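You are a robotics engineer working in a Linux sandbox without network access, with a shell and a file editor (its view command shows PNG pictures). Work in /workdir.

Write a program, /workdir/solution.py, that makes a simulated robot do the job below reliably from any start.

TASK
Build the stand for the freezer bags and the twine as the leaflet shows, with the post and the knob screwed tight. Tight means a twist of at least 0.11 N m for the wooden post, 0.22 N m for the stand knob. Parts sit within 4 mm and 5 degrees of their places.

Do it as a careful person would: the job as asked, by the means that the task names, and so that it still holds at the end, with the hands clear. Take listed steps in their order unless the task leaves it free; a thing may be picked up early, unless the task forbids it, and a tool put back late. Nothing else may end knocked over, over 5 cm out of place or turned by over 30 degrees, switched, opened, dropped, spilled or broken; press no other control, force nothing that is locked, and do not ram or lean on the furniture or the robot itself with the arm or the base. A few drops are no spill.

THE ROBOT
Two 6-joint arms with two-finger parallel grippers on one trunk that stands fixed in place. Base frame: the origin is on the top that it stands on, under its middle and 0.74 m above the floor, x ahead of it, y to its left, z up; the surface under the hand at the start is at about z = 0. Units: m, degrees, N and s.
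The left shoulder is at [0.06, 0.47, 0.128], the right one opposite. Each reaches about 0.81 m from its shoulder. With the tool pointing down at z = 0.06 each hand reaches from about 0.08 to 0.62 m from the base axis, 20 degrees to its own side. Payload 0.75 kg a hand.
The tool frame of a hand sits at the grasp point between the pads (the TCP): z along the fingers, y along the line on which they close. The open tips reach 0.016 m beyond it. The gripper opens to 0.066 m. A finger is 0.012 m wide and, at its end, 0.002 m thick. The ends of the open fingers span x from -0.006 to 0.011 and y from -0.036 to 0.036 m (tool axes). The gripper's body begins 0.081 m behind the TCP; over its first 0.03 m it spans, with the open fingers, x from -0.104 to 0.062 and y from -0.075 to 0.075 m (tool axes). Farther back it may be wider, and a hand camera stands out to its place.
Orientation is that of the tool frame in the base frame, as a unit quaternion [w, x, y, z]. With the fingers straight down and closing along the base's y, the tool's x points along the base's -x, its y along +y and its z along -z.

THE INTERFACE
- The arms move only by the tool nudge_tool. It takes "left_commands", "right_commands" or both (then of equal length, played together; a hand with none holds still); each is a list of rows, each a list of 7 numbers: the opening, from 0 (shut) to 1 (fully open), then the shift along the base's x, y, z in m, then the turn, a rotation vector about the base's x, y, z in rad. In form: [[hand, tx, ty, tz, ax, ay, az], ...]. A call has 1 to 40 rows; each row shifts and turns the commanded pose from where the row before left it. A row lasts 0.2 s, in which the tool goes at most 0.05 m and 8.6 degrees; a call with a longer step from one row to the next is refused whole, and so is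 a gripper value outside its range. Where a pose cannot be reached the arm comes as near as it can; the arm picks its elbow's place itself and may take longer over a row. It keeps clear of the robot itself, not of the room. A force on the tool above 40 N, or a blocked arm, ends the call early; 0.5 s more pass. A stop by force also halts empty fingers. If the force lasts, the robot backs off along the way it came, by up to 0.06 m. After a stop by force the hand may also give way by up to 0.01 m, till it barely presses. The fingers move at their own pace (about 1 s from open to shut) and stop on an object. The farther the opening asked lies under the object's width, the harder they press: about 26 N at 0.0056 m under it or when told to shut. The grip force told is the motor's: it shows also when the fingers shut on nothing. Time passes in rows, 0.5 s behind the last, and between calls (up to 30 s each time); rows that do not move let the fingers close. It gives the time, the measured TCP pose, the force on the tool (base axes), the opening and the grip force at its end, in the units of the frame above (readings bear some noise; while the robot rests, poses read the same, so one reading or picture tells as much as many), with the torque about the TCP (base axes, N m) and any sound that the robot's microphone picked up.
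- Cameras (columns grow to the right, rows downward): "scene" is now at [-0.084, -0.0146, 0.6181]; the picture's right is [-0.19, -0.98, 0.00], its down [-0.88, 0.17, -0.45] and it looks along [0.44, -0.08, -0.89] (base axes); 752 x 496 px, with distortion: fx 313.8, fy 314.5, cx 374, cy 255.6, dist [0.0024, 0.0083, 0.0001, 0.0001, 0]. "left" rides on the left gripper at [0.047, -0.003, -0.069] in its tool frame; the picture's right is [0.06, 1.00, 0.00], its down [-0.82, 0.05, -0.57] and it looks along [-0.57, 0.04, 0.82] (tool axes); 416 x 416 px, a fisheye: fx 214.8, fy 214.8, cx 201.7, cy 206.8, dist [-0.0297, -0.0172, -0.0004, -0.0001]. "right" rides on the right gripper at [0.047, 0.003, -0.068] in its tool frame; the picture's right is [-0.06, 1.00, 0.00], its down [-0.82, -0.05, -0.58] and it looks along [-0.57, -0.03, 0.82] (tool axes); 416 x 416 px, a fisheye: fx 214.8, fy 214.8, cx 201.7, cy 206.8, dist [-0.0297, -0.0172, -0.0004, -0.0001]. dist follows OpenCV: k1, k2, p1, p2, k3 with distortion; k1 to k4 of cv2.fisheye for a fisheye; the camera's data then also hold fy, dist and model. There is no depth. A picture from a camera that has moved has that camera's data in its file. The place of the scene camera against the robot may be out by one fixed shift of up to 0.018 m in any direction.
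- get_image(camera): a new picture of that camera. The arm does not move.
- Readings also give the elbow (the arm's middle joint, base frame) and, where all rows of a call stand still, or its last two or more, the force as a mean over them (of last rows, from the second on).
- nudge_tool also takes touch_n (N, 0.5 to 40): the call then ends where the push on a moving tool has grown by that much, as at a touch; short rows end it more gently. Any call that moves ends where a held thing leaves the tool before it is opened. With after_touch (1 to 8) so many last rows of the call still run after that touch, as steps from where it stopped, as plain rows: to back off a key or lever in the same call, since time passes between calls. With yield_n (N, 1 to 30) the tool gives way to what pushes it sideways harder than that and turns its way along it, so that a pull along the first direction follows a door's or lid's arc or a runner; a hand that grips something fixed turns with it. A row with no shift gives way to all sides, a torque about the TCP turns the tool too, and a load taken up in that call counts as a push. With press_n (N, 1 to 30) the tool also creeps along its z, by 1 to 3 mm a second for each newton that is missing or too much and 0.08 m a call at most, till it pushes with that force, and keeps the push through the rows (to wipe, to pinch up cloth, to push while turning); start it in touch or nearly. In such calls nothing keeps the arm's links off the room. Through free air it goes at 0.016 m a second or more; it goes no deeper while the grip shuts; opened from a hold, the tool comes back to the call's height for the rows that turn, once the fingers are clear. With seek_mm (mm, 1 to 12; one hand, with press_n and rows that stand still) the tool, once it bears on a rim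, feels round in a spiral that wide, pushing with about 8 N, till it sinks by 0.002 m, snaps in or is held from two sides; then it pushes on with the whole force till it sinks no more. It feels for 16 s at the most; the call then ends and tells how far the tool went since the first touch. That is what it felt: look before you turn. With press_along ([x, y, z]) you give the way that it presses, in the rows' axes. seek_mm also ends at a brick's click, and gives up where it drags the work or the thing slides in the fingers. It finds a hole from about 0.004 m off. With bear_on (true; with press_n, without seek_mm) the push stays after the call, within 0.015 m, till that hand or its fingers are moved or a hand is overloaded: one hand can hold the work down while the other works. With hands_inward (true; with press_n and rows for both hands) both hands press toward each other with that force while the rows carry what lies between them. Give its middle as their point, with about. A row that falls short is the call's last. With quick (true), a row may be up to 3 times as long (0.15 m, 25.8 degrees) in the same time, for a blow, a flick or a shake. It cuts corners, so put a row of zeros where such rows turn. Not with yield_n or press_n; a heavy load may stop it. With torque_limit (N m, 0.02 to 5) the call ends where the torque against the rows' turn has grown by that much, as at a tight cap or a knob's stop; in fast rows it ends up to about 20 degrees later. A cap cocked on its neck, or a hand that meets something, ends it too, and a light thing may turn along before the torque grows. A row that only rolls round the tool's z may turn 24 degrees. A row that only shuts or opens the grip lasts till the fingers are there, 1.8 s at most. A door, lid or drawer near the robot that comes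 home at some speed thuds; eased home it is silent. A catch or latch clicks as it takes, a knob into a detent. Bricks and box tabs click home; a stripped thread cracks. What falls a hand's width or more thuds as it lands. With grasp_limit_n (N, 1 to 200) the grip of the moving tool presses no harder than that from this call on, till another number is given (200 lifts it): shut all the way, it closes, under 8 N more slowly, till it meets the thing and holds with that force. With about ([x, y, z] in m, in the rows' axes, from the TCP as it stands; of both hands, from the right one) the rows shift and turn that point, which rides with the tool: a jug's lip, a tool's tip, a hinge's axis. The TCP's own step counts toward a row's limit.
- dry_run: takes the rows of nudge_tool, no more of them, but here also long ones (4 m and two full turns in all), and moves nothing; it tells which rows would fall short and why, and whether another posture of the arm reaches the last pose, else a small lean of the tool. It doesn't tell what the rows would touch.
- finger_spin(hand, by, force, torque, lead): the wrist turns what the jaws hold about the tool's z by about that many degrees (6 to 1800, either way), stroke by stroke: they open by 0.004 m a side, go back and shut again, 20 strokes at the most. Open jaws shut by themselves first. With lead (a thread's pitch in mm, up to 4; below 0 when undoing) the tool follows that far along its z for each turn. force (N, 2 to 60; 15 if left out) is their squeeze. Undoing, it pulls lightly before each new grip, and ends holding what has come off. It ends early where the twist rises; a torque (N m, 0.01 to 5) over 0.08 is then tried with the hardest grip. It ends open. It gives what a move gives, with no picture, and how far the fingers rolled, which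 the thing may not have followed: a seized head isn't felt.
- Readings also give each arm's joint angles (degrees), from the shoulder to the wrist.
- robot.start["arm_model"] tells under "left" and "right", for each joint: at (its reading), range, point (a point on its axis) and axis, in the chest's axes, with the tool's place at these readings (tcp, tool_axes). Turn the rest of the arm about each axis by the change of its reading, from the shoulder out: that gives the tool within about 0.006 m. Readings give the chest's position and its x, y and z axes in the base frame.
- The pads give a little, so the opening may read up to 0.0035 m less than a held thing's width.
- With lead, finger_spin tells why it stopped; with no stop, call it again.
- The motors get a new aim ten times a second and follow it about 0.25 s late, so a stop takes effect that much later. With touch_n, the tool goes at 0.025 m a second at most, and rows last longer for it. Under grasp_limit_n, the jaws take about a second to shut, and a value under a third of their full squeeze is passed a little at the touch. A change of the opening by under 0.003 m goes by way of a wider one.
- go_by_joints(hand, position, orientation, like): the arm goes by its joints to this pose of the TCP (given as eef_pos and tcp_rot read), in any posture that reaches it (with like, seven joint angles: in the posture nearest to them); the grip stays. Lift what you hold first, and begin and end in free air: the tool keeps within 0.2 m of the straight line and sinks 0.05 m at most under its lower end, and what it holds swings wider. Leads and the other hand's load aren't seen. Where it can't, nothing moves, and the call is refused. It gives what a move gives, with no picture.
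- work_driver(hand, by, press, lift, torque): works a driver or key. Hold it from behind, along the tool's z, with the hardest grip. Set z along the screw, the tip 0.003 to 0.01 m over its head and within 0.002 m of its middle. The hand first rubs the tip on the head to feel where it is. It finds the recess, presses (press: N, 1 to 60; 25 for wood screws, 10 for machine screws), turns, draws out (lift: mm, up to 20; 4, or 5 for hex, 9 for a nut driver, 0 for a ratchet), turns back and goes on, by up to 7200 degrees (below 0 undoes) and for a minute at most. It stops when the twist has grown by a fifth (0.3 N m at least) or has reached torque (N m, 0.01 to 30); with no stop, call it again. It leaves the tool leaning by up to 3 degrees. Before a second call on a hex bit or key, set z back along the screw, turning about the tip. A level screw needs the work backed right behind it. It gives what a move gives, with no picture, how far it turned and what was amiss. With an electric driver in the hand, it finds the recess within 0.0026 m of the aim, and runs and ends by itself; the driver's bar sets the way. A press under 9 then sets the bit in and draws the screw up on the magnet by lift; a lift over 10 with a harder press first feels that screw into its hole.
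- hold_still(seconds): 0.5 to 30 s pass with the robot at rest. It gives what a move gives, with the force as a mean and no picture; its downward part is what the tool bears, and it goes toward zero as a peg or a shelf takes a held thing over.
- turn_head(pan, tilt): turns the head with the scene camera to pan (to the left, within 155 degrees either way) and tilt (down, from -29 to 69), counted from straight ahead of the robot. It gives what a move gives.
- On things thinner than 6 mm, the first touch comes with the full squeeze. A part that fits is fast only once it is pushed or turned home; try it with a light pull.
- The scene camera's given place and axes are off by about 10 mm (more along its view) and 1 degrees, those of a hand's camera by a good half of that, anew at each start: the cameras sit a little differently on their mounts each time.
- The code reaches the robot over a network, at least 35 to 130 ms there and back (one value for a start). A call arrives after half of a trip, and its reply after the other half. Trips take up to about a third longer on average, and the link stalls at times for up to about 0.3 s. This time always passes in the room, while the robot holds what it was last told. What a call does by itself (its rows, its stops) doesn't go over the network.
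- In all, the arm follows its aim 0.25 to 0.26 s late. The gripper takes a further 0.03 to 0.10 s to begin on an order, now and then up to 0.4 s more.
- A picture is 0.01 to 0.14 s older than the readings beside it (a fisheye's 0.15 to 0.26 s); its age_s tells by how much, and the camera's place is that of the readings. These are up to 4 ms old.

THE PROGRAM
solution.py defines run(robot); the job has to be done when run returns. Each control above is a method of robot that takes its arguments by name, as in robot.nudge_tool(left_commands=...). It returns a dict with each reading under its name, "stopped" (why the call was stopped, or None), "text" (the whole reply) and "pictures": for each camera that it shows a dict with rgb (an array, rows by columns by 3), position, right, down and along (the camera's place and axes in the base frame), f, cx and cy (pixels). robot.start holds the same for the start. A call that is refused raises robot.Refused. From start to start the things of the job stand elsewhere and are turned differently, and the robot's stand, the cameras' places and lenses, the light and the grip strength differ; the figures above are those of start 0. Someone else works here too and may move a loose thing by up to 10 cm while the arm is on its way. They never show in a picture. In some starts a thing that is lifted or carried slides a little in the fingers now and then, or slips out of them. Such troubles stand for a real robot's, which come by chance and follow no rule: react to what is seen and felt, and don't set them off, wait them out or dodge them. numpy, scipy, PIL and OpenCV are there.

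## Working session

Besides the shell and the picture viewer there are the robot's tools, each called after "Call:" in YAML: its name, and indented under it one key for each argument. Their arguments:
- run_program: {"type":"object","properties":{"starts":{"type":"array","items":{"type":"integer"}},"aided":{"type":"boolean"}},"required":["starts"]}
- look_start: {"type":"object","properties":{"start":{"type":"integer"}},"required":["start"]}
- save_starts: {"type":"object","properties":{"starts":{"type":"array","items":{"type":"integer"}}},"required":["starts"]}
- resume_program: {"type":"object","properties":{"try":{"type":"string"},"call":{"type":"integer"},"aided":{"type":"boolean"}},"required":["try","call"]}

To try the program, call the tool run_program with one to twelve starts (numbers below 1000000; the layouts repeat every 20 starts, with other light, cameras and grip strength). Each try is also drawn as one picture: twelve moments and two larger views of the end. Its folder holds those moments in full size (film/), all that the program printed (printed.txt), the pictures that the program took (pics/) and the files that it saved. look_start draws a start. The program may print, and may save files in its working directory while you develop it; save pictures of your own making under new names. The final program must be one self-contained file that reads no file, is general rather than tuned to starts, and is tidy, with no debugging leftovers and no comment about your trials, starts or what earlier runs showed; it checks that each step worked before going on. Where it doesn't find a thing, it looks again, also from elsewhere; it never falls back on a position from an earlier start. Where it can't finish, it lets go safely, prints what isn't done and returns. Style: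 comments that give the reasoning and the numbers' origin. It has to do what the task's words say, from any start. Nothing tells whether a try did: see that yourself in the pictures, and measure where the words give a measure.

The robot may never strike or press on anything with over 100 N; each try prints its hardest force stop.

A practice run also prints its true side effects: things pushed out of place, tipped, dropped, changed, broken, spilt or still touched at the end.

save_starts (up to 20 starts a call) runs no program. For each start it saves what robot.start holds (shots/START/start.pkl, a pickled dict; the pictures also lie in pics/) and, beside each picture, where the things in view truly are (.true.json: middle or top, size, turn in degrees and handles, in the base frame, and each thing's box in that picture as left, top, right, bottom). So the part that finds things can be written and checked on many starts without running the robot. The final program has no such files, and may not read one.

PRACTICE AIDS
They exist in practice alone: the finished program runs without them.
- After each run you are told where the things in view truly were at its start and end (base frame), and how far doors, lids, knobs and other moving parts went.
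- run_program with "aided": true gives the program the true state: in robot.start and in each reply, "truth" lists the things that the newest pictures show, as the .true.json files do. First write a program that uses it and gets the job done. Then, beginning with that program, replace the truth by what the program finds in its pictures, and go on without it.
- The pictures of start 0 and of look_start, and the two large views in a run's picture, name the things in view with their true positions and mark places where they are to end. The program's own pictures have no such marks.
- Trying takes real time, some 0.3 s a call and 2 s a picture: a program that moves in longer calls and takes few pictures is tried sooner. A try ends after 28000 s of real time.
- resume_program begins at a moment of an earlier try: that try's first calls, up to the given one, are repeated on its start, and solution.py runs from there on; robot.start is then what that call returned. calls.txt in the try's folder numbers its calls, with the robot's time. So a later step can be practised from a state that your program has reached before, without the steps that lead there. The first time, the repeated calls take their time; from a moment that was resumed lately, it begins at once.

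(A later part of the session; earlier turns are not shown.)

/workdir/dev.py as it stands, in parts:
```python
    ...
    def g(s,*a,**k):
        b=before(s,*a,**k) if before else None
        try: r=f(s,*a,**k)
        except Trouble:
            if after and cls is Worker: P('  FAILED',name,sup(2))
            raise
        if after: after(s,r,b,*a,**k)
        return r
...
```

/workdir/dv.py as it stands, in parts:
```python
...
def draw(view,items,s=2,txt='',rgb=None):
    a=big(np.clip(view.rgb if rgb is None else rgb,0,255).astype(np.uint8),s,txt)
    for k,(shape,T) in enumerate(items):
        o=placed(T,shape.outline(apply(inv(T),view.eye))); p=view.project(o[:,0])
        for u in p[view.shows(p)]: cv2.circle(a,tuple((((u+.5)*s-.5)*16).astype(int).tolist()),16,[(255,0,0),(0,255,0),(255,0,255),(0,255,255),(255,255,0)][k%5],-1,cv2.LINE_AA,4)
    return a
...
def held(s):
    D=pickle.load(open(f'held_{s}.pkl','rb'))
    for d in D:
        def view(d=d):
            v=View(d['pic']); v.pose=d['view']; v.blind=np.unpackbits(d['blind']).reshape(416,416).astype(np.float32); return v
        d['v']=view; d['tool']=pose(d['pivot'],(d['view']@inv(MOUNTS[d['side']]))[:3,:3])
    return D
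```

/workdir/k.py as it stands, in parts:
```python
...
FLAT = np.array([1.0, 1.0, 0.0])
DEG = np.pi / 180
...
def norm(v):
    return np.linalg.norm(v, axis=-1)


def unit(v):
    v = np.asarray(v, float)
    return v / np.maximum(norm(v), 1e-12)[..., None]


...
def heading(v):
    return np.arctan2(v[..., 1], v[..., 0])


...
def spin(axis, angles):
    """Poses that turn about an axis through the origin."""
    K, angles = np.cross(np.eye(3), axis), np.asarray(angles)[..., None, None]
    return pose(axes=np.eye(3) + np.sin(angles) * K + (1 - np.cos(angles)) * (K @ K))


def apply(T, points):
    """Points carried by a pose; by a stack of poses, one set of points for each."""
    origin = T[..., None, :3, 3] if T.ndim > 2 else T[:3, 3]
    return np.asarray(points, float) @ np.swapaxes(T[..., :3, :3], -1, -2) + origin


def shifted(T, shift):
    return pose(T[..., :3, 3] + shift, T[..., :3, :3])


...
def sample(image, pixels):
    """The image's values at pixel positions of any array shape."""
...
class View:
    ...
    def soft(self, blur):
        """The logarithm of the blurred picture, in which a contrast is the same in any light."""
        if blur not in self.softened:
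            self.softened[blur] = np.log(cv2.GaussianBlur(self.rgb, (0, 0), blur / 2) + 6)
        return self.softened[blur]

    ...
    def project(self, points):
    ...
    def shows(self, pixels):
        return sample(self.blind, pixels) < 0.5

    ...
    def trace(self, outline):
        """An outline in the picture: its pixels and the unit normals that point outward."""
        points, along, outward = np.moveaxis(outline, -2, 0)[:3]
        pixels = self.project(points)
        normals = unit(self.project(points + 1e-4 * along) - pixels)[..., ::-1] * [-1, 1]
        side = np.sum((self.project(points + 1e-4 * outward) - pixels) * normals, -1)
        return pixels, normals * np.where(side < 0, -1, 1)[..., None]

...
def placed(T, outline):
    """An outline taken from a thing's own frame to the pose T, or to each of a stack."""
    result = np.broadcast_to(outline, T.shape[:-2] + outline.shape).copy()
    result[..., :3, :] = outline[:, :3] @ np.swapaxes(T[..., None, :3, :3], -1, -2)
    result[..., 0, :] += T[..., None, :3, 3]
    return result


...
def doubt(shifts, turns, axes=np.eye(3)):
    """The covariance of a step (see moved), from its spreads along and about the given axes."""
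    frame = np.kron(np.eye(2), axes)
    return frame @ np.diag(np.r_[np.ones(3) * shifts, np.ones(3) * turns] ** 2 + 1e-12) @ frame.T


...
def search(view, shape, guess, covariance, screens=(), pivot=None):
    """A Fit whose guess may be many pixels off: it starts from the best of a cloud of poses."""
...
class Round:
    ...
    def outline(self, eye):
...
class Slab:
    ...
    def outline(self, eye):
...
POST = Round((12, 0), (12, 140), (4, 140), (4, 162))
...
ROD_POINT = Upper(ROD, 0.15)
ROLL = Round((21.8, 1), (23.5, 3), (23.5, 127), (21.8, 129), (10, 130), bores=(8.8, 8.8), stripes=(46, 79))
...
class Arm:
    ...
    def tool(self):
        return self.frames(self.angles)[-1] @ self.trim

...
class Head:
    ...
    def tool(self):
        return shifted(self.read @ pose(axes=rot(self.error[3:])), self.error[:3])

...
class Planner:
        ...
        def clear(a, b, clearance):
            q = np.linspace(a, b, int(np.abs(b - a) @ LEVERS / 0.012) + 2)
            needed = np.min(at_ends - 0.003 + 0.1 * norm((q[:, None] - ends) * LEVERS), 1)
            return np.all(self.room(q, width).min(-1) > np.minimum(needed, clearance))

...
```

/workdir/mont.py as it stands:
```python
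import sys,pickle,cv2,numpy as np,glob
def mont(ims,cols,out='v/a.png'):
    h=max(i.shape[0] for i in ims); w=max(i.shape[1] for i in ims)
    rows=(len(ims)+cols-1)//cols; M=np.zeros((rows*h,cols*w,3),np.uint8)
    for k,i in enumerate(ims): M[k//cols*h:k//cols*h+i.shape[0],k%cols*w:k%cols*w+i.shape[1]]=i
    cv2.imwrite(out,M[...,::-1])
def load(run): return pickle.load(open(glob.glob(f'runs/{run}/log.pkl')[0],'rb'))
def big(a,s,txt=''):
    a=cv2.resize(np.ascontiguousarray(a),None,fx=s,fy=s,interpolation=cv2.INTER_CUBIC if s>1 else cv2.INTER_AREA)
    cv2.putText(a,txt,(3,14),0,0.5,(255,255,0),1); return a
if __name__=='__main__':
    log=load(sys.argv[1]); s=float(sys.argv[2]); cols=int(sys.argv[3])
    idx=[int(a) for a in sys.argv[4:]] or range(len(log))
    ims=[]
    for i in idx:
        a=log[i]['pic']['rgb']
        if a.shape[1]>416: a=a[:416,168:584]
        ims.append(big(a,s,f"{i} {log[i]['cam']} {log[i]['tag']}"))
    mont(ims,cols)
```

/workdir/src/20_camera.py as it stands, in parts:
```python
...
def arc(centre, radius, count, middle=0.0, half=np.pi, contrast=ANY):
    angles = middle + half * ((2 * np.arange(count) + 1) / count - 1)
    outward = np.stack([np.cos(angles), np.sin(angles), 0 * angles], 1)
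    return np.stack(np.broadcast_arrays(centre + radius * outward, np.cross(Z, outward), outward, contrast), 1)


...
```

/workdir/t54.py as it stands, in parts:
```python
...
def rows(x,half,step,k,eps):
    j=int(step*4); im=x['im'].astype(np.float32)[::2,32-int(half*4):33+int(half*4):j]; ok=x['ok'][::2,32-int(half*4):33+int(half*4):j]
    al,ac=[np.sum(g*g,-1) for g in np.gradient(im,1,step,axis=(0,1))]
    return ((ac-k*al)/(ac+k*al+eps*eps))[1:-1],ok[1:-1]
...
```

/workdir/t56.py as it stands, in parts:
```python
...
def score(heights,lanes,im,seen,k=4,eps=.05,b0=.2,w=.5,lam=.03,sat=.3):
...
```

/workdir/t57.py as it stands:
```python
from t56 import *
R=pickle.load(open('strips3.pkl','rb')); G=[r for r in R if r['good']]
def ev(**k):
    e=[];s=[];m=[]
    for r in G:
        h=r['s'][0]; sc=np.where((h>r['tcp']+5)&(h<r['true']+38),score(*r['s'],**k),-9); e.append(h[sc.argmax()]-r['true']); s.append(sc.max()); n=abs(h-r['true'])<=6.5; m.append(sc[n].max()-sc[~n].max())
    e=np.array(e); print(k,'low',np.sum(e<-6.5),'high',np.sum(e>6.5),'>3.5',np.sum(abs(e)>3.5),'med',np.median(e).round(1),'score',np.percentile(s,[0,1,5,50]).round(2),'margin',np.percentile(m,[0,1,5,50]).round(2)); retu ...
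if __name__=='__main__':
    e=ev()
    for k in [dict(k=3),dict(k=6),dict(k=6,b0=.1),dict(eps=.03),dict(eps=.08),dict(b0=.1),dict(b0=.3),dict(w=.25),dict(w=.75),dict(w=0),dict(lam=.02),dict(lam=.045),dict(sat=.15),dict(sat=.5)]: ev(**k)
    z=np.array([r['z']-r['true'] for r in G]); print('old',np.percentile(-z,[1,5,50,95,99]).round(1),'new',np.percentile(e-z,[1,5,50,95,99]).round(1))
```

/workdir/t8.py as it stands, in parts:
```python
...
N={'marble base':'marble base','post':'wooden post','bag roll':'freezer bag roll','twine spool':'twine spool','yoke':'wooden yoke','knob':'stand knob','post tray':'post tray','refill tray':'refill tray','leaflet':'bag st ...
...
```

View /workdir/v/a.png

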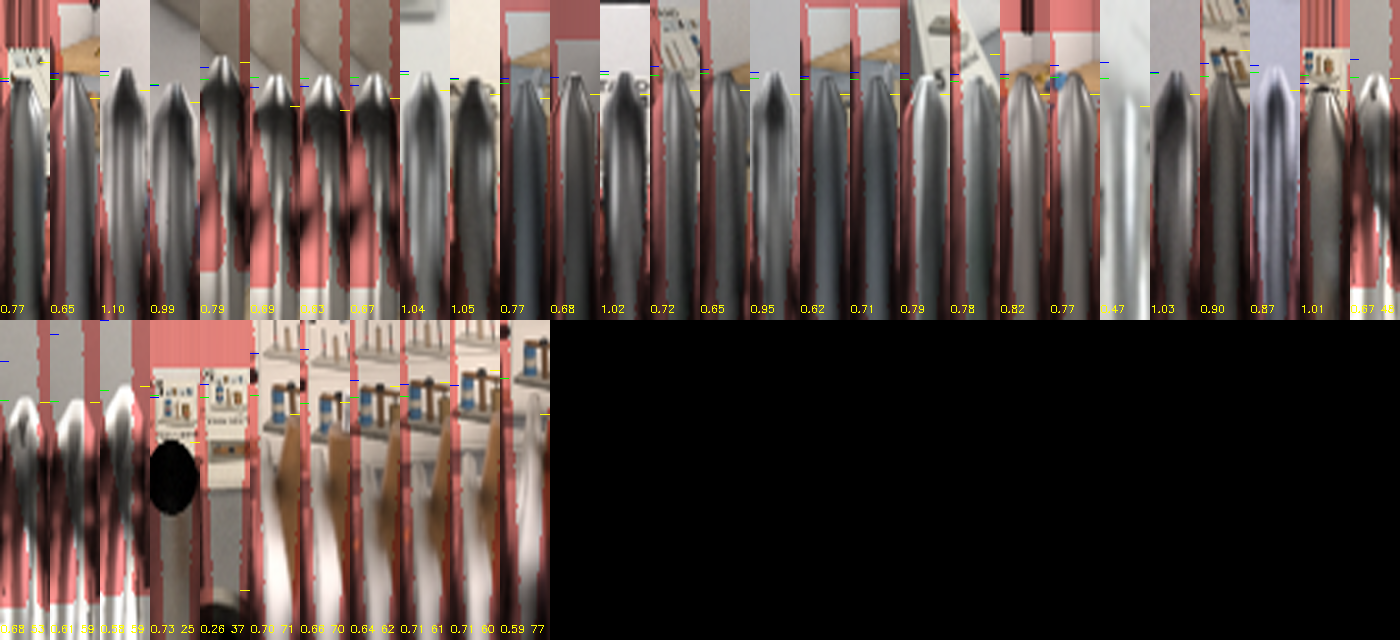

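```bash
cd /workdir && cat > t59.py <<'E'
from t57 import *
for k in [dict(k=3,lam=.04),dict(k=3,lam=.04,w=.3),dict(k=3,lam=.03,w=.3),dict(k=3,lam=.04,w=0),dict(k=3,lam=.06,w=0),dict(k=3,lam=.06,w=.3)]:
  SC=[score(*r['s'],**k) for r in G]
  for bonus,sd in ((.1,3),(.2,3),(.15,2.5)):
    o=[]
    for slide in (0,8,15,25,36):
        e=[]
        for r,sc in zip(G,SC):
            h=r['s'][0]; x=r['true']+slide if slide else 0; s=np.where((h>x-45)&(h<x+15),sc+bonus*np.exp(-((h-x)/sd)**2/2),-9); e.append(h[s.argmax()]-r['true'])
        e=np.array(e); o.append(f'{np.sum(e<-6.5)}/{np.sum(e<-3.5)}/{np.sum(e>3.5)}/{np.sum(e>6.5)}/{np.sum(e>12)}')
    print(k,bonus,sd,o)
E
python3 t59.py
```

```text
{'k': 3, 'lam': 0.04} 0.1 3 ['0/9/1/1/1', '3/22/14/9/0', '3/23/6/4/1', '3/23/6/4/2', '3/23/4/2/0']
{'k': 3, 'lam': 0.04} 0.2 3 ['0/3/1/1/1', '3/20/28/18/0', '3/22/10/8/3', '3/23/7/5/3', '3/23/4/2/0']
{'k': 3, 'lam': 0.04} 0.15 2.5 ['0/3/1/1/1', '3/23/21/15/0', '3/23/6/4/1', '3/23/6/4/2', '3/23/4/2/0']
{'k': 3, 'lam': 0.04, 'w': 0.3} 0.1 3 ['0/6/1/1/1', '2/22/19/14/1', '2/24/5/5/1', '2/25/4/4/2', '2/25/3/3/1']
{'k': 3, 'lam': 0.04, 'w': 0.3} 0.2 3 ['0/2/1/1/1', '2/20/36/25/0', '2/24/13/13/8', '2/25/6/6/4', '2/25/3/3/1']
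{'k': 3, 'lam': 0.04, 'w': 0.3} 0.15 2.5 ['0/3/1/1/1', '2/23/25/17/1', '2/24/7/7/3', '2/25/4/4/2', '2/25/3/3/1']
{'k': 3, 'lam': 0.03, 'w': 0.3} 0.1 3 ['0/5/1/1/1', '2/22/22/14/1', '2/22/9/8/2', '2/22/7/6/2', '2/22/6/5/1']
{'k': 3, 'lam': 0.03, 'w': 0.3} 0.2 3 ['0/2/1/1/1', '2/19/48/32/1', '2/22/22/21/15', '2/22/10/9/5', '2/22/6/5/1']
{'k': 3, 'lam': 0.03, 'w': 0.3} 0.15 2.5 ['0/3/1/1/1', '2/21/31/22/1', '2/22/14/13/7', '2/22/9/8/4', '2/22/6/5/1']
{'k': 3, 'lam': 0.04, 'w': 0} 0.1 3 ['0/14/2/2/1', '1/23/37/18/3', '1/24/17/14/9', '1/24/13/10/5', '1/24/12/9/3']
{'k': 3, 'lam': 0.04, 'w': 0} 0.2 3 ['0/2/1/1/1', '1/23/79/54/3', '1/23/33/30/26', '1/24/15/12/7', '1/24/12/9/3']
{'k': 3, 'lam': 0.04, 'w': 0} 0.15 2.5 ['0/2/1/1/1', '1/23/55/37/3', '1/24/22/19/15', '1/24/14/11/6', '1/24/12/9/3']
{'k': 3, 'lam': 0.06, 'w': 0} 0.1 3 ['2/16/0/0/0', '6/28/18/11/2', '6/28/10/10/6', '6/28/5/5/3', '3/28/4/4/2']
{'k': 3, 'lam': 0.06, 'w': 0} 0.2 3 ['0/3/1/1/1', '6/26/51/33/2', '6/28/15/15/12', '6/28/6/6/4', '3/28/4/4/2']
{'k': 3, 'lam': 0.06, 'w': 0} 0.15 2.5 ['0/5/1/1/1', '6/28/27/16/2', '6/28/11/11/8', '6/28/5/5/3', '3/28/4/4/2']
{'k': 3, 'lam': 0.06, 'w': 0.3} 0.1 3 ['0/8/0/0/0', '7/34/10/7/0', '7/34/3/3/1', '7/34/2/2/1', '3/32/2/2/1']
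{'k': 3, 'lam': 0.06, 'w': 0.3} 0.2 3 ['0/4/1/1/1', '6/30/26/16/0', '7/33/8/8/5', '7/34/3/3/2', '3/32/2/2/1']
{'k': 3, 'lam': 0.06, 'w': 0.3} 0.15 2.5 ['0/3/0/0/0', '7/34/17/12/0', '7/34/3/3/1', '7/34/3/3/2', '3/32/2/2/1']
```

```bash
cd /workdir && cat > t60.py <<'E'
from dv import *
import k
def old(v,shape,T,tool):
    fits=[search(v,shape,T,doubt([s,.0005,s],[.01,15*s,.01],tool[:3,:3]),pivot=tool[:3,3]) for s in (.001,.008)]
    return fits
def third(v,shape,T,tool):
    s=.008; return search(v,shape,shifted(T,-Z*.024),doubt([s,.0005,s],[.01,15*s,.01],tool[:3,:3]),pivot=tool[:3,3])
def along(v,shape,T,tool):
    s=.001; return search(v,shape,shifted(T,-Z*.02),doubt([s,.0005,s],[.01,15*s,.01],tool[:3,:3])+doubt([0,0,.012],0),pivot=tool[:3,3])
name=sys.argv[1]; shape=getattr(k,name); D=[d for d in held(name) if norm(d['err'])<6 and d['tilt']<10]; rng=np.random.default_rng(0); out=[]
for i in rng.choice(len(D),60,False):
    d=D[i]; v=d['v']()
    for slide in (0,10,20,28,36):
        dz=(d['pose']-d['guess'])[2,3]; T=shifted(d['guess'],Z*(dz+slide/1000)) if slide else d['guess']
        F=old(v,shape,T,d['tool'])+[third(v,shape,T,d['tool']),along(v,shape,T,d['tool'])]
        out.append((i,slide,[f.support for f in F],[norm((f.pose-d['pose'])[:3,3])*1e3 for f in F],[f.count for f in F],[f.visible for f in F]))
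pickle.dump(out,open(f'slide_{name}.pkl','wb'))
E
(python3 t60.py POST; python3 t60.py SPOOL) & OMP_NUM_THREADS=1 python3 t60.py ROLL; wait
cat > t61.py <<'E'
import pickle,numpy as np
for n in ('POST','ROLL','SPOOL'):
    o=pickle.load(open(f'slide_{n}.pkl','rb'))
    for use in ([0,1],[0,1,2],[0,1,3],[0,3]):
        r=[]
        for slide in (0,10,20,28,36):
            bad=low=0
            for _,s,sup,err,c,vis in o:
                if s!=slide: continue
                j=max(use,key=lambda j:sup[j]+.15*(j==0)); low+=sup[j]<.4; bad+=sup[j]>=.4 and err[j]>4
            r.append(f'{bad}/{low}')
        print(n,use,r)
    print('  support true',np.percentile([x[2][0] for x in o if x[1]==0],[0,5,50]).round(2),'false',[np.percentile([x[2][0] for x in o if x[1]==s and x[3][0]>4],[50,95,100]).round(2) for s in (10,20,36)])
E
python3 t61.py
```

```text
POST [0, 1] ['0/0', '36/0', '18/0', '9/0', '20/0']
POST [0, 1, 2] ['0/0', '34/0', '9/0', '9/0', '9/0']
POST [0, 1, 3] ['0/0', '31/0', '2/0', '4/0', '2/0']
POST [0, 3] ['0/0', '33/0', '1/0', '3/0', '2/0']
  support true [0.79 0.82 0.92] false [array([0.77, 0.87, 0.89]), array([0.64, 0.76, 0.83]), array([0.55, 0.7 , 0.76])]
ROLL [0, 1] ['0/0', '21/0', '7/0', '20/2', '44/1']
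ROLL [0, 1, 2] ['0/0', '18/0', '5/0', '4/0', '17/0']
ROLL [0, 1, 3] ['0/0', '15/0', '0/0', '3/0', '9/1']
ROLL [0, 3] ['0/1', '18/0', '0/1', '5/0', '7/1']
  support true [0.27 0.67 0.85] false [array([0.62, 0.74, 0.76]), array([0.43, 0.58, 0.67]), array([0.53, 0.69, 0.74])]
SPOOL [0, 1] ['0/0', '8/0', '10/0', '30/0', '54/0']
SPOOL [0, 1, 2] ['0/0', '8/0', '4/0', '12/0', '20/0']
SPOOL [0, 1, 3] ['0/0', '5/0', '3/0', '10/0', '17/0']
SPOOL [0, 3] ['0/0', '6/0', '3/0', '13/0', '17/0']
  support true [0.66 0.75 0.86] false [array([0.57, 0.71, 0.76]), array([0.57, 0.72, 0.9 ]), array([0.62, 0.82, 0.91])]
```

```bash
cd /workdir
cat > t62.py <<'E'
from dv import *
import k
ims=[]; rng=np.random.default_rng(int(sys.argv[1]))
for name in ('POST','ROLL','SPOOL'):
    D=[d for d in held(name) if norm(d['err'])<6 and d['tilt']<10]; print(name,len(D),np.percentile([np.arccos(-d['tool'][2,2])/DEG for d in D],[5,25,50,75,95]))
    for i in rng.choice(len(D),6,False):
        d=D[i]; v=d['v'](); ims.append(draw(v,[(getattr(k,name),d['pose'])],.75,d['run'][:3]+d['run'][9:]))
mont(ims,6)
E
python3 t62.py 1
```

```text
POST 221 [ 0.2446  0.6014 15.979  17.7324 32.3854]
ROLL 246 [ 6.183  16.5875 17.6003 31.0801 45.643 ]
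SPOOL 201 [16.3343 17.1104 18.5087 31.8845 60.0355]
```

View /workdir/v/a.png

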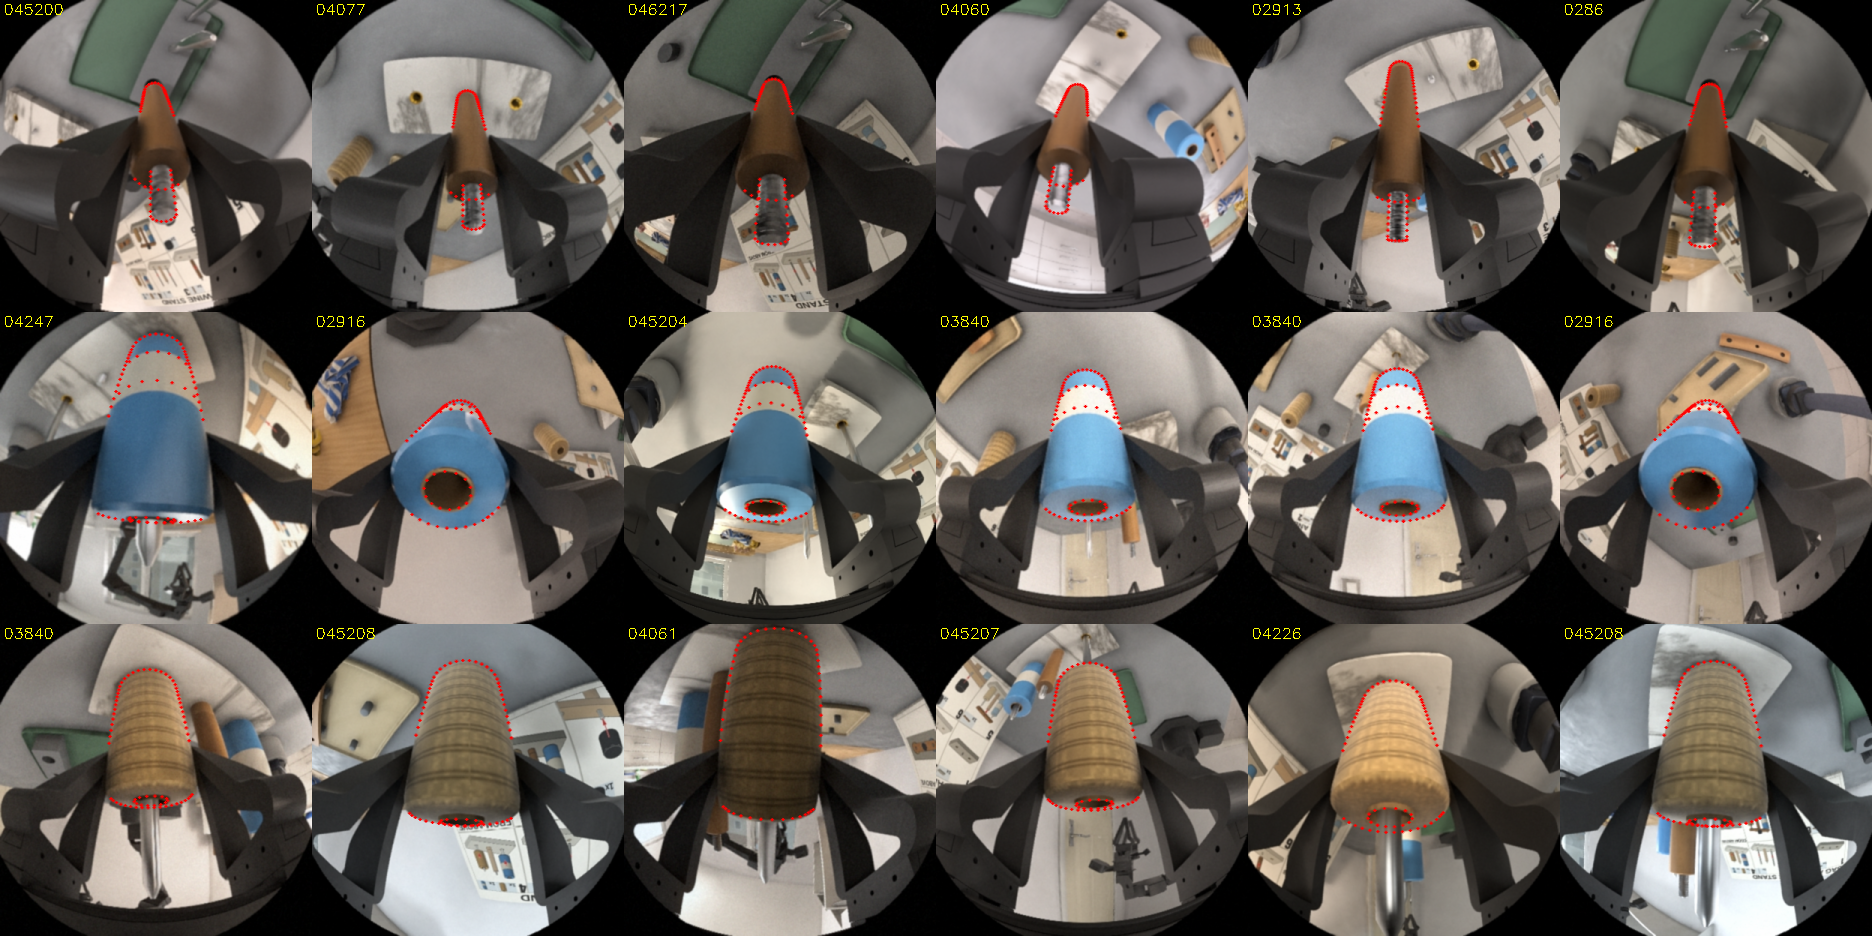

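```bash
cd /workdir && cat > t63.py <<'E'
from dv import *
import k
# band heights
D=[d for d in held('ROLL') if norm(d['err'])<3 and d['tilt']<3]; r=[]
for d in D[::3]:
    v=d['v'](); T=d['pose']; e=unit(apply(inv(T),v.eye)*FLAT); h=np.arange(30,100,.25); px=v.project(apply(T,e*ROLL.radius+np.outer(h/1000,Z))); c=sample(v.soft(1),px); g=np.gradient(c[:,2]-c[:,0]); r.append((h[g.argmin()],h[g.argmax()],d['err'][2]))
print(np.percentile(r,[10,25,50,75,90],axis=0).T)
E
python3 t63.py
cat > t64.py <<'E'
from dv import *
import k
k.ROLL.stripes=np.array([46,84])/1000
hs=np.arange(-50,46,1.)
out={}
for name in ('POST','ROLL','SPOOL'):
    shape=getattr(k,name); out[name]=[]
    for d in held(name):
        if norm(d['err'])>6 or d['tilt']>10: continue
        v=d['v'](); top=Z*shape.height; true=(apply(d['pose'],top)-apply(d['guess'],top))[2]*1000; rows=[]
        for h in hs:
            T=shifted(d['guess'],Z*h/1000); own=shape.outline(apply(inv(T),v.eye)); o=placed(T,own); px,n=v.trace(o); t=n[:,::-1]*[-1,1]
            rate=np.abs(np.sum((v.project(o[:,0]+Z*.001)-px)*n,1)); im=v.soft(2)
            rows.append(np.column_stack([rate,v.shows(px),own[:,0,2],sample(im,px-2*n)-sample(im,px+2*n),sample(im,px-2*t)-sample(im,px+2*t),sample(im,px-5*n),sample(im,px+5*n),own[:,3].any(1),abs(own[:,1,2])]).astype(np.float32))
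        out[name].append(dict(rows=rows,true=true,run=d['run'],n=d['n'],err=d['err']))
pickle.dump(out,open('scan.pkl','wb'))
E
time python3 t64.py
cat > t65.py <<'E'
import pickle,numpy as np,itertools
from numpy.linalg import norm as N
O=pickle.load(open('scan.pkl','rb')); hs=np.arange(-50,46,1.)
for n in O:
    for d in O[n]:
        m=max(map(len,d['rows'])); d['A']=np.array([np.pad(r,((0,m-len(r)),(0,0))) for r in d['rows']])
def score(A,cap=1,sat=.5,k=2,p=.5,mode='ends'):
    a,b=N(A[...,3:6],axis=-1),N(A[...,6:9],axis=-1); w=(np.minimum(A[...,0],cap) if mode=='rate' else A[...,16]<.5)*A[...,1]
    return np.sum(w*np.clip((a-k*b)/sat,0,1)**p,1)/np.maximum(w.sum(1),.5*w.sum(1).max())
def ev(f=score,bonus=.05,**k):
    o=[];bad=[]
    for n in O:
        SC=[f(d['A'],**k) for d in O[n]]; o.append(n)
        for slide in (0,8,15,25,36):
            e=[]
            for d,sc in zip(O[n],SC):
                x=d['true']+slide if slide else 0; s=np.where((hs>x-45)&(hs<x+15),sc+bonus*np.exp(-((hs-x)/2.5)**2/2),-9); e.append(hs[s.argmax()]-d['true'])
                if abs(e[-1])>5: bad.append((n,d['run'],d['n'],hs[s.argmax()]))
            o.append(str(np.sum(np.abs(e)>5)))
    print(k,' '.join(o)); return bad
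if __name__=='__main__':
    for k in [dict(),dict(mode='rate'),dict(mode='rate',cap=3),dict(mode='rate',cap=.5),dict(sat=1),dict(sat=2),dict(k=0),dict(k=1),dict(k=4),dict(p=1),dict(p=1,sat=1),dict(p=1,sat=1,k=4)]: ev(**k)
E
python3 t65.py
```

```text
[[43.8  44.5  44.75 45.5  45.95]
 [86.   86.25 86.5  87.   87.45]
 [-1.74 -1.2  -0.1   0.8   1.3 ]]
{} POST 12 23 21 11 9 ROLL 1 2 2 5 20 SPOOL 2 6 3 2 2
{'mode': 'rate'} POST 4 9 14 36 40 ROLL 1 1 1 3 9 SPOOL 1 1 1 2 2
{'mode': 'rate', 'cap': 3} POST 6 16 29 50 60 ROLL 1 1 1 3 6 SPOOL 1 1 1 2 2
{'mode': 'rate', 'cap': 0.5} POST 4 7 8 16 16 ROLL 1 2 2 4 13 SPOOL 1 1 1 2 2
{'sat': 1} POST 16 29 25 12 13 ROLL 1 1 1 3 16 SPOOL 0 2 1 2 2
{'sat': 2} POST 25 42 34 19 23 ROLL 1 1 1 6 23 SPOOL 0 2 1 1 1
{'k': 0} POST 3 18 19 13 10 ROLL 0 0 0 0 3 SPOOL 7 9 5 3 2
{'k': 1} POST 4 19 19 15 11 ROLL 0 0 0 1 8 SPOOL 7 11 7 3 3
{'k': 4} POST 28 45 33 21 20 ROLL 1 2 2 8 36 SPOOL 1 3 3 3 3
{'p': 1} POST 13 26 23 11 9 ROLL 2 2 2 7 43 SPOOL 1 2 1 2 2
{'p': 1, 'sat': 1} POST 28 41 39 27 30 ROLL 1 1 1 9 35 SPOOL 0 2 1 2 2
{'p': 1, 'sat': 1, 'k': 4} POST 40 55 48 38 44 ROLL 0 1 1 15 47 SPOOL 0 7 0 0 0
real	3m0.757s
user	2m57.315s
sys	0m3.131s
```

```bash
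cd /workdir && cat > t66.py <<'E'
from t65 import *
def chroma(c): return c-c.mean(-1,keepdims=True)
def sc2(A,cap=1,sat=.5,k=1,wc=1,we=1,mode='rate',tol=.15,kind='sim',cs=.2):
    a,b=N(A[...,3:6],axis=-1),N(A[...,6:9],axis=-1); w=(np.minimum(A[...,0],cap) if mode=='rate' else A[...,16]<.5)*A[...,1]
    e=np.clip((a-k*b)/sat,0,1)**.5
    M=A[50]; side=(M[:,1]>0); ref=np.median(chroma(M[side,9:12]),0)
    if kind=='sim':
        sim=lambda c:np.exp(-(N(chroma(c)-ref,axis=-1)/tol)**2/2); c=sim(A[...,9:12])-sim(A[...,12:15])
    elif kind=='dir': c=np.clip(A[...,3:6]@ref/N(ref)/cs,-1,1)
    elif kind=='dir5': c=np.clip((A[...,9:12]-A[...,12:15])@ref/N(ref)/cs,-1,1)
    elif kind=='abs': c=np.clip(N(chroma(A[...,3:6]),axis=-1)/cs,0,1)
    return np.sum(w*(we*e+wc*c),1)/np.maximum(w.sum(1),.5*w.sum(1).max())/(we+wc)
if __name__=='__main__':
  for mode in ('rate','ends'):
    for k in [dict(),dict(we=0),dict(kind='dir'),dict(kind='dir',we=0),dict(kind='dir5'),dict(kind='dir5',we=0),dict(kind='abs'),dict(kind='abs',we=0),dict(kind='abs',we=0,cs=.4)]: ev(sc2,mode=mode,**k)
E
python3 t66.py
```

```text
{'mode': 'rate'} POST 28 62 73 73 71 ROLL 32 46 46 52 86 SPOOL 0 3 2 4 3
{'mode': 'rate', 'we': 0} POST 125 161 168 140 136 ROLL 129 138 140 169 176 SPOOL 12 49 36 34 33
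{'mode': 'rate', 'kind': 'dir'} POST 39 68 70 59 58 ROLL 19 23 21 25 53 SPOOL 0 0 0 0 0
{'mode': 'rate', 'kind': 'dir', 'we': 0} POST 116 145 142 115 110 ROLL 46 52 50 50 62 SPOOL 0 6 5 6 7
{'mode': 'rate', 'kind': 'dir5'} POST 75 107 103 92 85 ROLL 32 39 38 45 73 SPOOL 0 0 0 0 0
{'mode': 'rate', 'kind': 'dir5', 'we': 0} POST 146 161 163 142 143 ROLL 102 110 114 115 92 SPOOL 1 1 3 1 1
{'mode': 'rate', 'kind': 'abs'} POST 9 32 35 34 30 ROLL 0 0 0 0 1 SPOOL 0 0 0 0 0
{'mode': 'rate', 'kind': 'abs', 'we': 0} POST 66 105 101 97 88 ROLL 0 0 0 0 3 SPOOL 0 0 0 0 0
{'mode': 'rate', 'kind': 'abs', 'we': 0, 'cs': 0.4} POST 60 100 106 92 82 ROLL 0 0 0 5 26 SPOOL 0 1 2 4 1
{'mode': 'ends'} POST 21 54 57 38 37 ROLL 26 32 31 100 131 SPOOL 3 7 4 5 5
{'mode': 'ends', 'we': 0} POST 91 135 143 127 121 ROLL 156 170 176 190 191 SPOOL 21 68 46 43 41
{'mode': 'ends', 'kind': 'dir'} POST 23 46 52 40 35 ROLL 20 23 22 33 59 SPOOL 0 0 0 0 0
{'mode': 'ends', 'kind': 'dir', 'we': 0} POST 70 104 112 101 90 ROLL 48 66 54 64 76 SPOOL 4 8 7 7 7
{'mode': 'ends', 'kind': 'dir5'} POST 49 83 92 69 63 ROLL 28 33 34 51 61 SPOOL 0 0 0 0 0
{'mode': 'ends', 'kind': 'dir5', 'we': 0} POST 120 143 148 143 141 ROLL 122 133 133 136 88 SPOOL 0 3 5 3 3
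{'mode': 'ends', 'kind': 'abs'} POST 7 32 30 23 17 ROLL 0 0 0 0 1 SPOOL 0 0 0 0 0
{'mode': 'ends', 'kind': 'abs', 'we': 0} POST 49 90 85 84 69 ROLL 0 0 0 1 2 SPOOL 0 2 1 1 1
{'mode': 'ends', 'kind': 'abs', 'we': 0, 'cs': 0.4} POST 47 97 92 87 79 ROLL 0 0 0 6 23 SPOOL 0 4 3 10 2
```

```bash
cd /workdir && cat > t67.py <<'E'
from t66 import *
from dv import held,draw,mont,POST,shifted,Z
for k in (dict(kind='abs'),dict(kind='dir',we=0)):
    e=np.array([hs[sc2(d['A'],**k).argmax()]-d['true'] for d in O['POST']]); print(np.histogram(e,[-60,-25,-15,-10,-7,-5,-3,-1,1,3,5,7,10,20,50])[0])
    if k['kind']=='abs': E=e
D={(d['run'],d['n']):d for d in held('POST')}; ims=[]
for d,e in list(zip(O['POST'],E))[::2]:
    if abs(e)>5 and len(ims)<12:
        x=D[d['run'],d['n']]; v=x['v'](); c=v.project(x['pose'][:3,3]+Z*.148).astype(int)*3; ims.append(draw(v,[(POST,shifted(x['guess'],Z*d['true']/1000)),(POST,shifted(x['guess'],Z*(d['true']+e)/1000))],3)[c[1]-210:c[1]+150,c[0]-140:c[0]+140]); print(d['err'][2],round(e,1),end='; ')
mont(ims,6)
E
python3 t67.py
```

```text
[  8   2   3   3   1   8   9 128  31   5   0   0   3  19]
[69 15 10  6  2 12 23 30  4  4  7  4  9 26]
-1.4 -5.1; -0.6 33.4; 1.0 32.9; -0.8 43.6; -2.2 -9.3; -2.8 -9.9; -2.5 -21.7; 0.4 -23.5; -3.9 -14.5; -1.3 11.2; -4.1 31.9; -2.4 -31.2; 
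```

View /workdir/v/a.png

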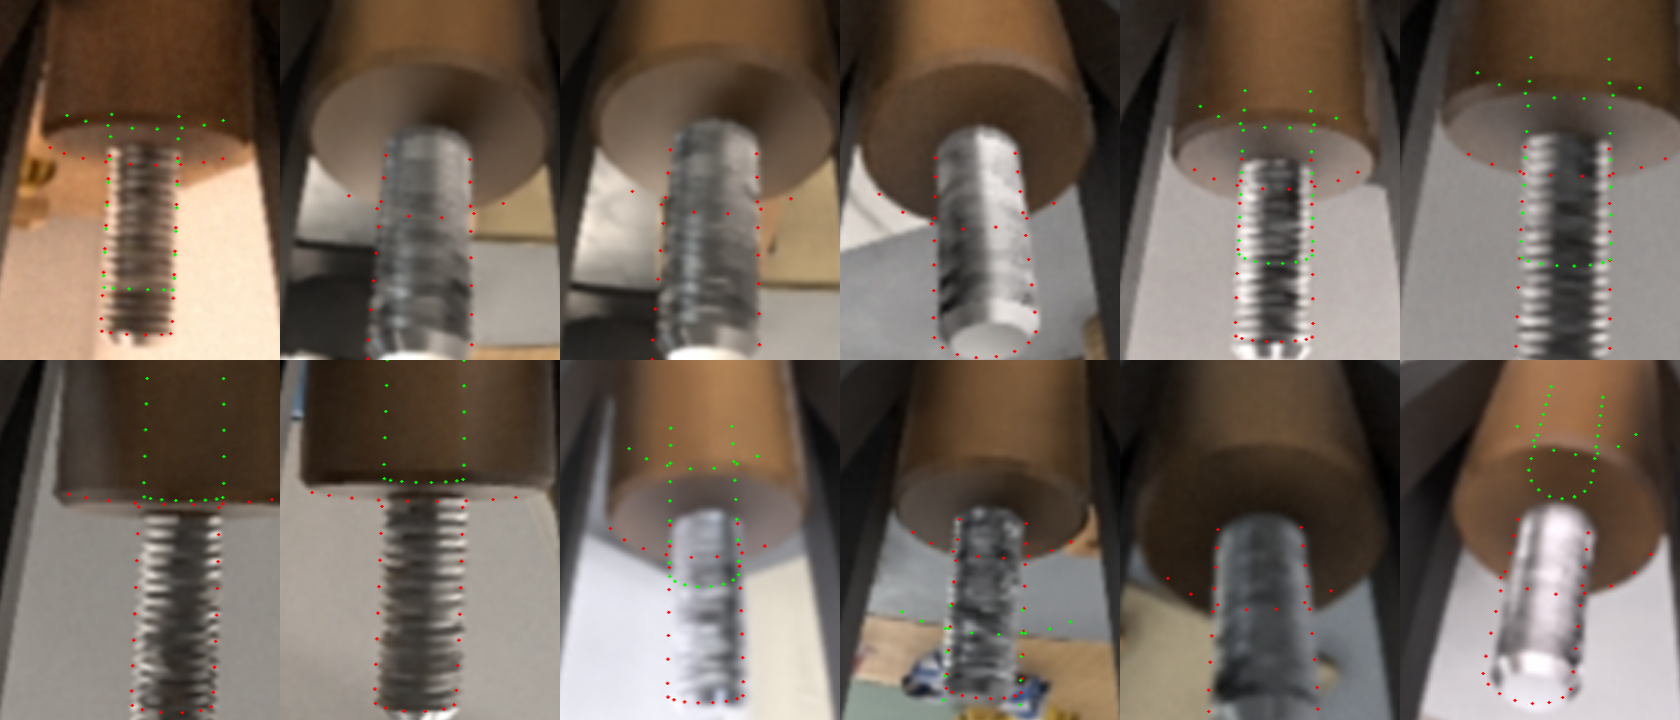

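```bash
cd /workdir && cat > t68.py <<'E'
from dv import *
hs=np.arange(-50,46,1.)
out=[]
for d in held('POST'):
    if norm(d['err'])>6 or d['tilt']>10: continue
    v=d['v'](); top=Z*POST.height; true=(apply(d['pose'],top)-apply(d['guess'],top))[2]*1000; rows=[]
    for h in hs:
        T=shifted(d['guess'],Z*h/1000); eye=apply(inv(T),v.eye); own=POST.outline(eye); kind=np.zeros(len(own))
        hid=(abs(own[:,0,2]-.14)<1e-6)&(np.abs(np.cross(unit((own[:,0]-eye)*FLAT),-eye)[:,2])<.004); kind[hid]=3
        for j,(r,z) in enumerate(((.012,.139),(.004,.140))):
            a=placed(spin(Z,heading(eye)),arc(Z*z,r,8,0,1)); own=np.concatenate([own,a]); kind=np.r_[kind,[j+1]*8]
        o=placed(T,own); px,n=v.trace(o); t=n[:,::-1]*[-1,1]
        rate=np.abs(np.sum((v.project(o[:,0]+Z*.001)-px)*n,1)); im=v.soft(2); im3=v.soft(4)
        rows.append(np.column_stack([rate,v.shows(px),own[:,0,2],sample(im,px-2*n)-sample(im,px+2*n),sample(im,px-2*t)-sample(im,px+2*t),sample(im3,px-4*n)-sample(im3,px+4*n),sample(im3,px-4*t)-sample(im3,px+4*t),kind,abs(own[:,1,2])]).astype(np.float32))
    m=max(map(len,rows)); out.append(dict(A=np.array([np.pad(r,((0,m-len(r)),(0,0))) for r in rows]),true=true,run=d['run'],n=d['n'],err=d['err']))
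pickle.dump(out,open('scanP.pkl','wb'))
E
python3 t68.py; cat > t69.py <<'E'
from t65 import *
import t65
t65.O.clear(); t65.O['POST']=pickle.load(open('scanP.pkl','rb'))
def sc3(A,kinds=(0,1,2),base=0,cap=1,sat=.5,k=1,wc=1,cs=.2,bl=0):
    g=A[...,3+6*bl:6+6*bl]; a,b=N(g,axis=-1),N(A[...,6+6*bl:9+6*bl],axis=-1); w=(np.minimum(A[...,0],cap)+base*(A[...,2]>.13))*A[...,1]*np.isin(A[...,15],kinds)
    e=np.clip((a-k*b)/sat,0,1)**.5; c=np.clip(N(g-g.mean(-1,keepdims=True),axis=-1)/cs,0,1)
    return np.sum(w*(e+wc*c),1)/np.maximum(w.sum(1),.8*w.sum(1)[50])/(1+wc)
if __name__=='__main__':
  for kinds in ((0,3),(0,),(0,1,3),(0,2,3),(0,1,2,3),(0,1,2)):
    for base,bl in itertools.product((0,1),(0,1)): ev(sc3,kinds=kinds,base=base,bl=bl)
E
python3 t69.py
```

```text
{'kinds': (0, 3), 'base': 0, 'bl': 0} POST 9 29 28 22 17
{'kinds': (0, 3), 'base': 0, 'bl': 1} POST 22 54 55 44 40
{'kinds': (0, 3), 'base': 1, 'bl': 0} POST 1 9 8 3 1
{'kinds': (0, 3), 'base': 1, 'bl': 1} POST 3 16 12 9 5
{'kinds': (0,), 'base': 0, 'bl': 0} POST 7 27 24 11 11
{'kinds': (0,), 'base': 0, 'bl': 1} POST 6 36 36 21 22
{'kinds': (0,), 'base': 1, 'bl': 0} POST 3 10 11 2 2
{'kinds': (0,), 'base': 1, 'bl': 1} POST 4 14 7 3 3
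{'kinds': (0, 1, 3), 'base': 0, 'bl': 0} POST 1 14 18 19 22
{'kinds': (0, 1, 3), 'base': 0, 'bl': 1} POST 11 40 48 42 48
{'kinds': (0, 1, 3), 'base': 1, 'bl': 0} POST 0 2 2 1 2
{'kinds': (0, 1, 3), 'base': 1, 'bl': 1} POST 2 5 5 4 6
{'kinds': (0, 2, 3), 'base': 0, 'bl': 0} POST 0 0 0 3 3
{'kinds': (0, 2, 3), 'base': 0, 'bl': 1} POST 0 0 1 8 11
{'kinds': (0, 2, 3), 'base': 1, 'bl': 0} POST 0 0 0 1 2
{'kinds': (0, 2, 3), 'base': 1, 'bl': 1} POST 0 0 0 0 0
{'kinds': (0, 1, 2, 3), 'base': 0, 'bl': 0} POST 0 0 0 3 4
{'kinds': (0, 1, 2, 3), 'base': 0, 'bl': 1} POST 0 0 1 5 10
{'kinds': (0, 1, 2, 3), 'base': 1, 'bl': 0} POST 0 0 0 1 2
{'kinds': (0, 1, 2, 3), 'base': 1, 'bl': 1} POST 0 0 0 0 0
{'kinds': (0, 1, 2), 'base': 0, 'bl': 0} POST 0 0 0 1 3
{'kinds': (0, 1, 2), 'base': 0, 'bl': 1} POST 0 0 0 0 3
{'kinds': (0, 1, 2), 'base': 1, 'bl': 0} POST 0 0 0 0 0
{'kinds': (0, 1, 2), 'base': 1, 'bl': 1} POST 0 0 0 0 0
```

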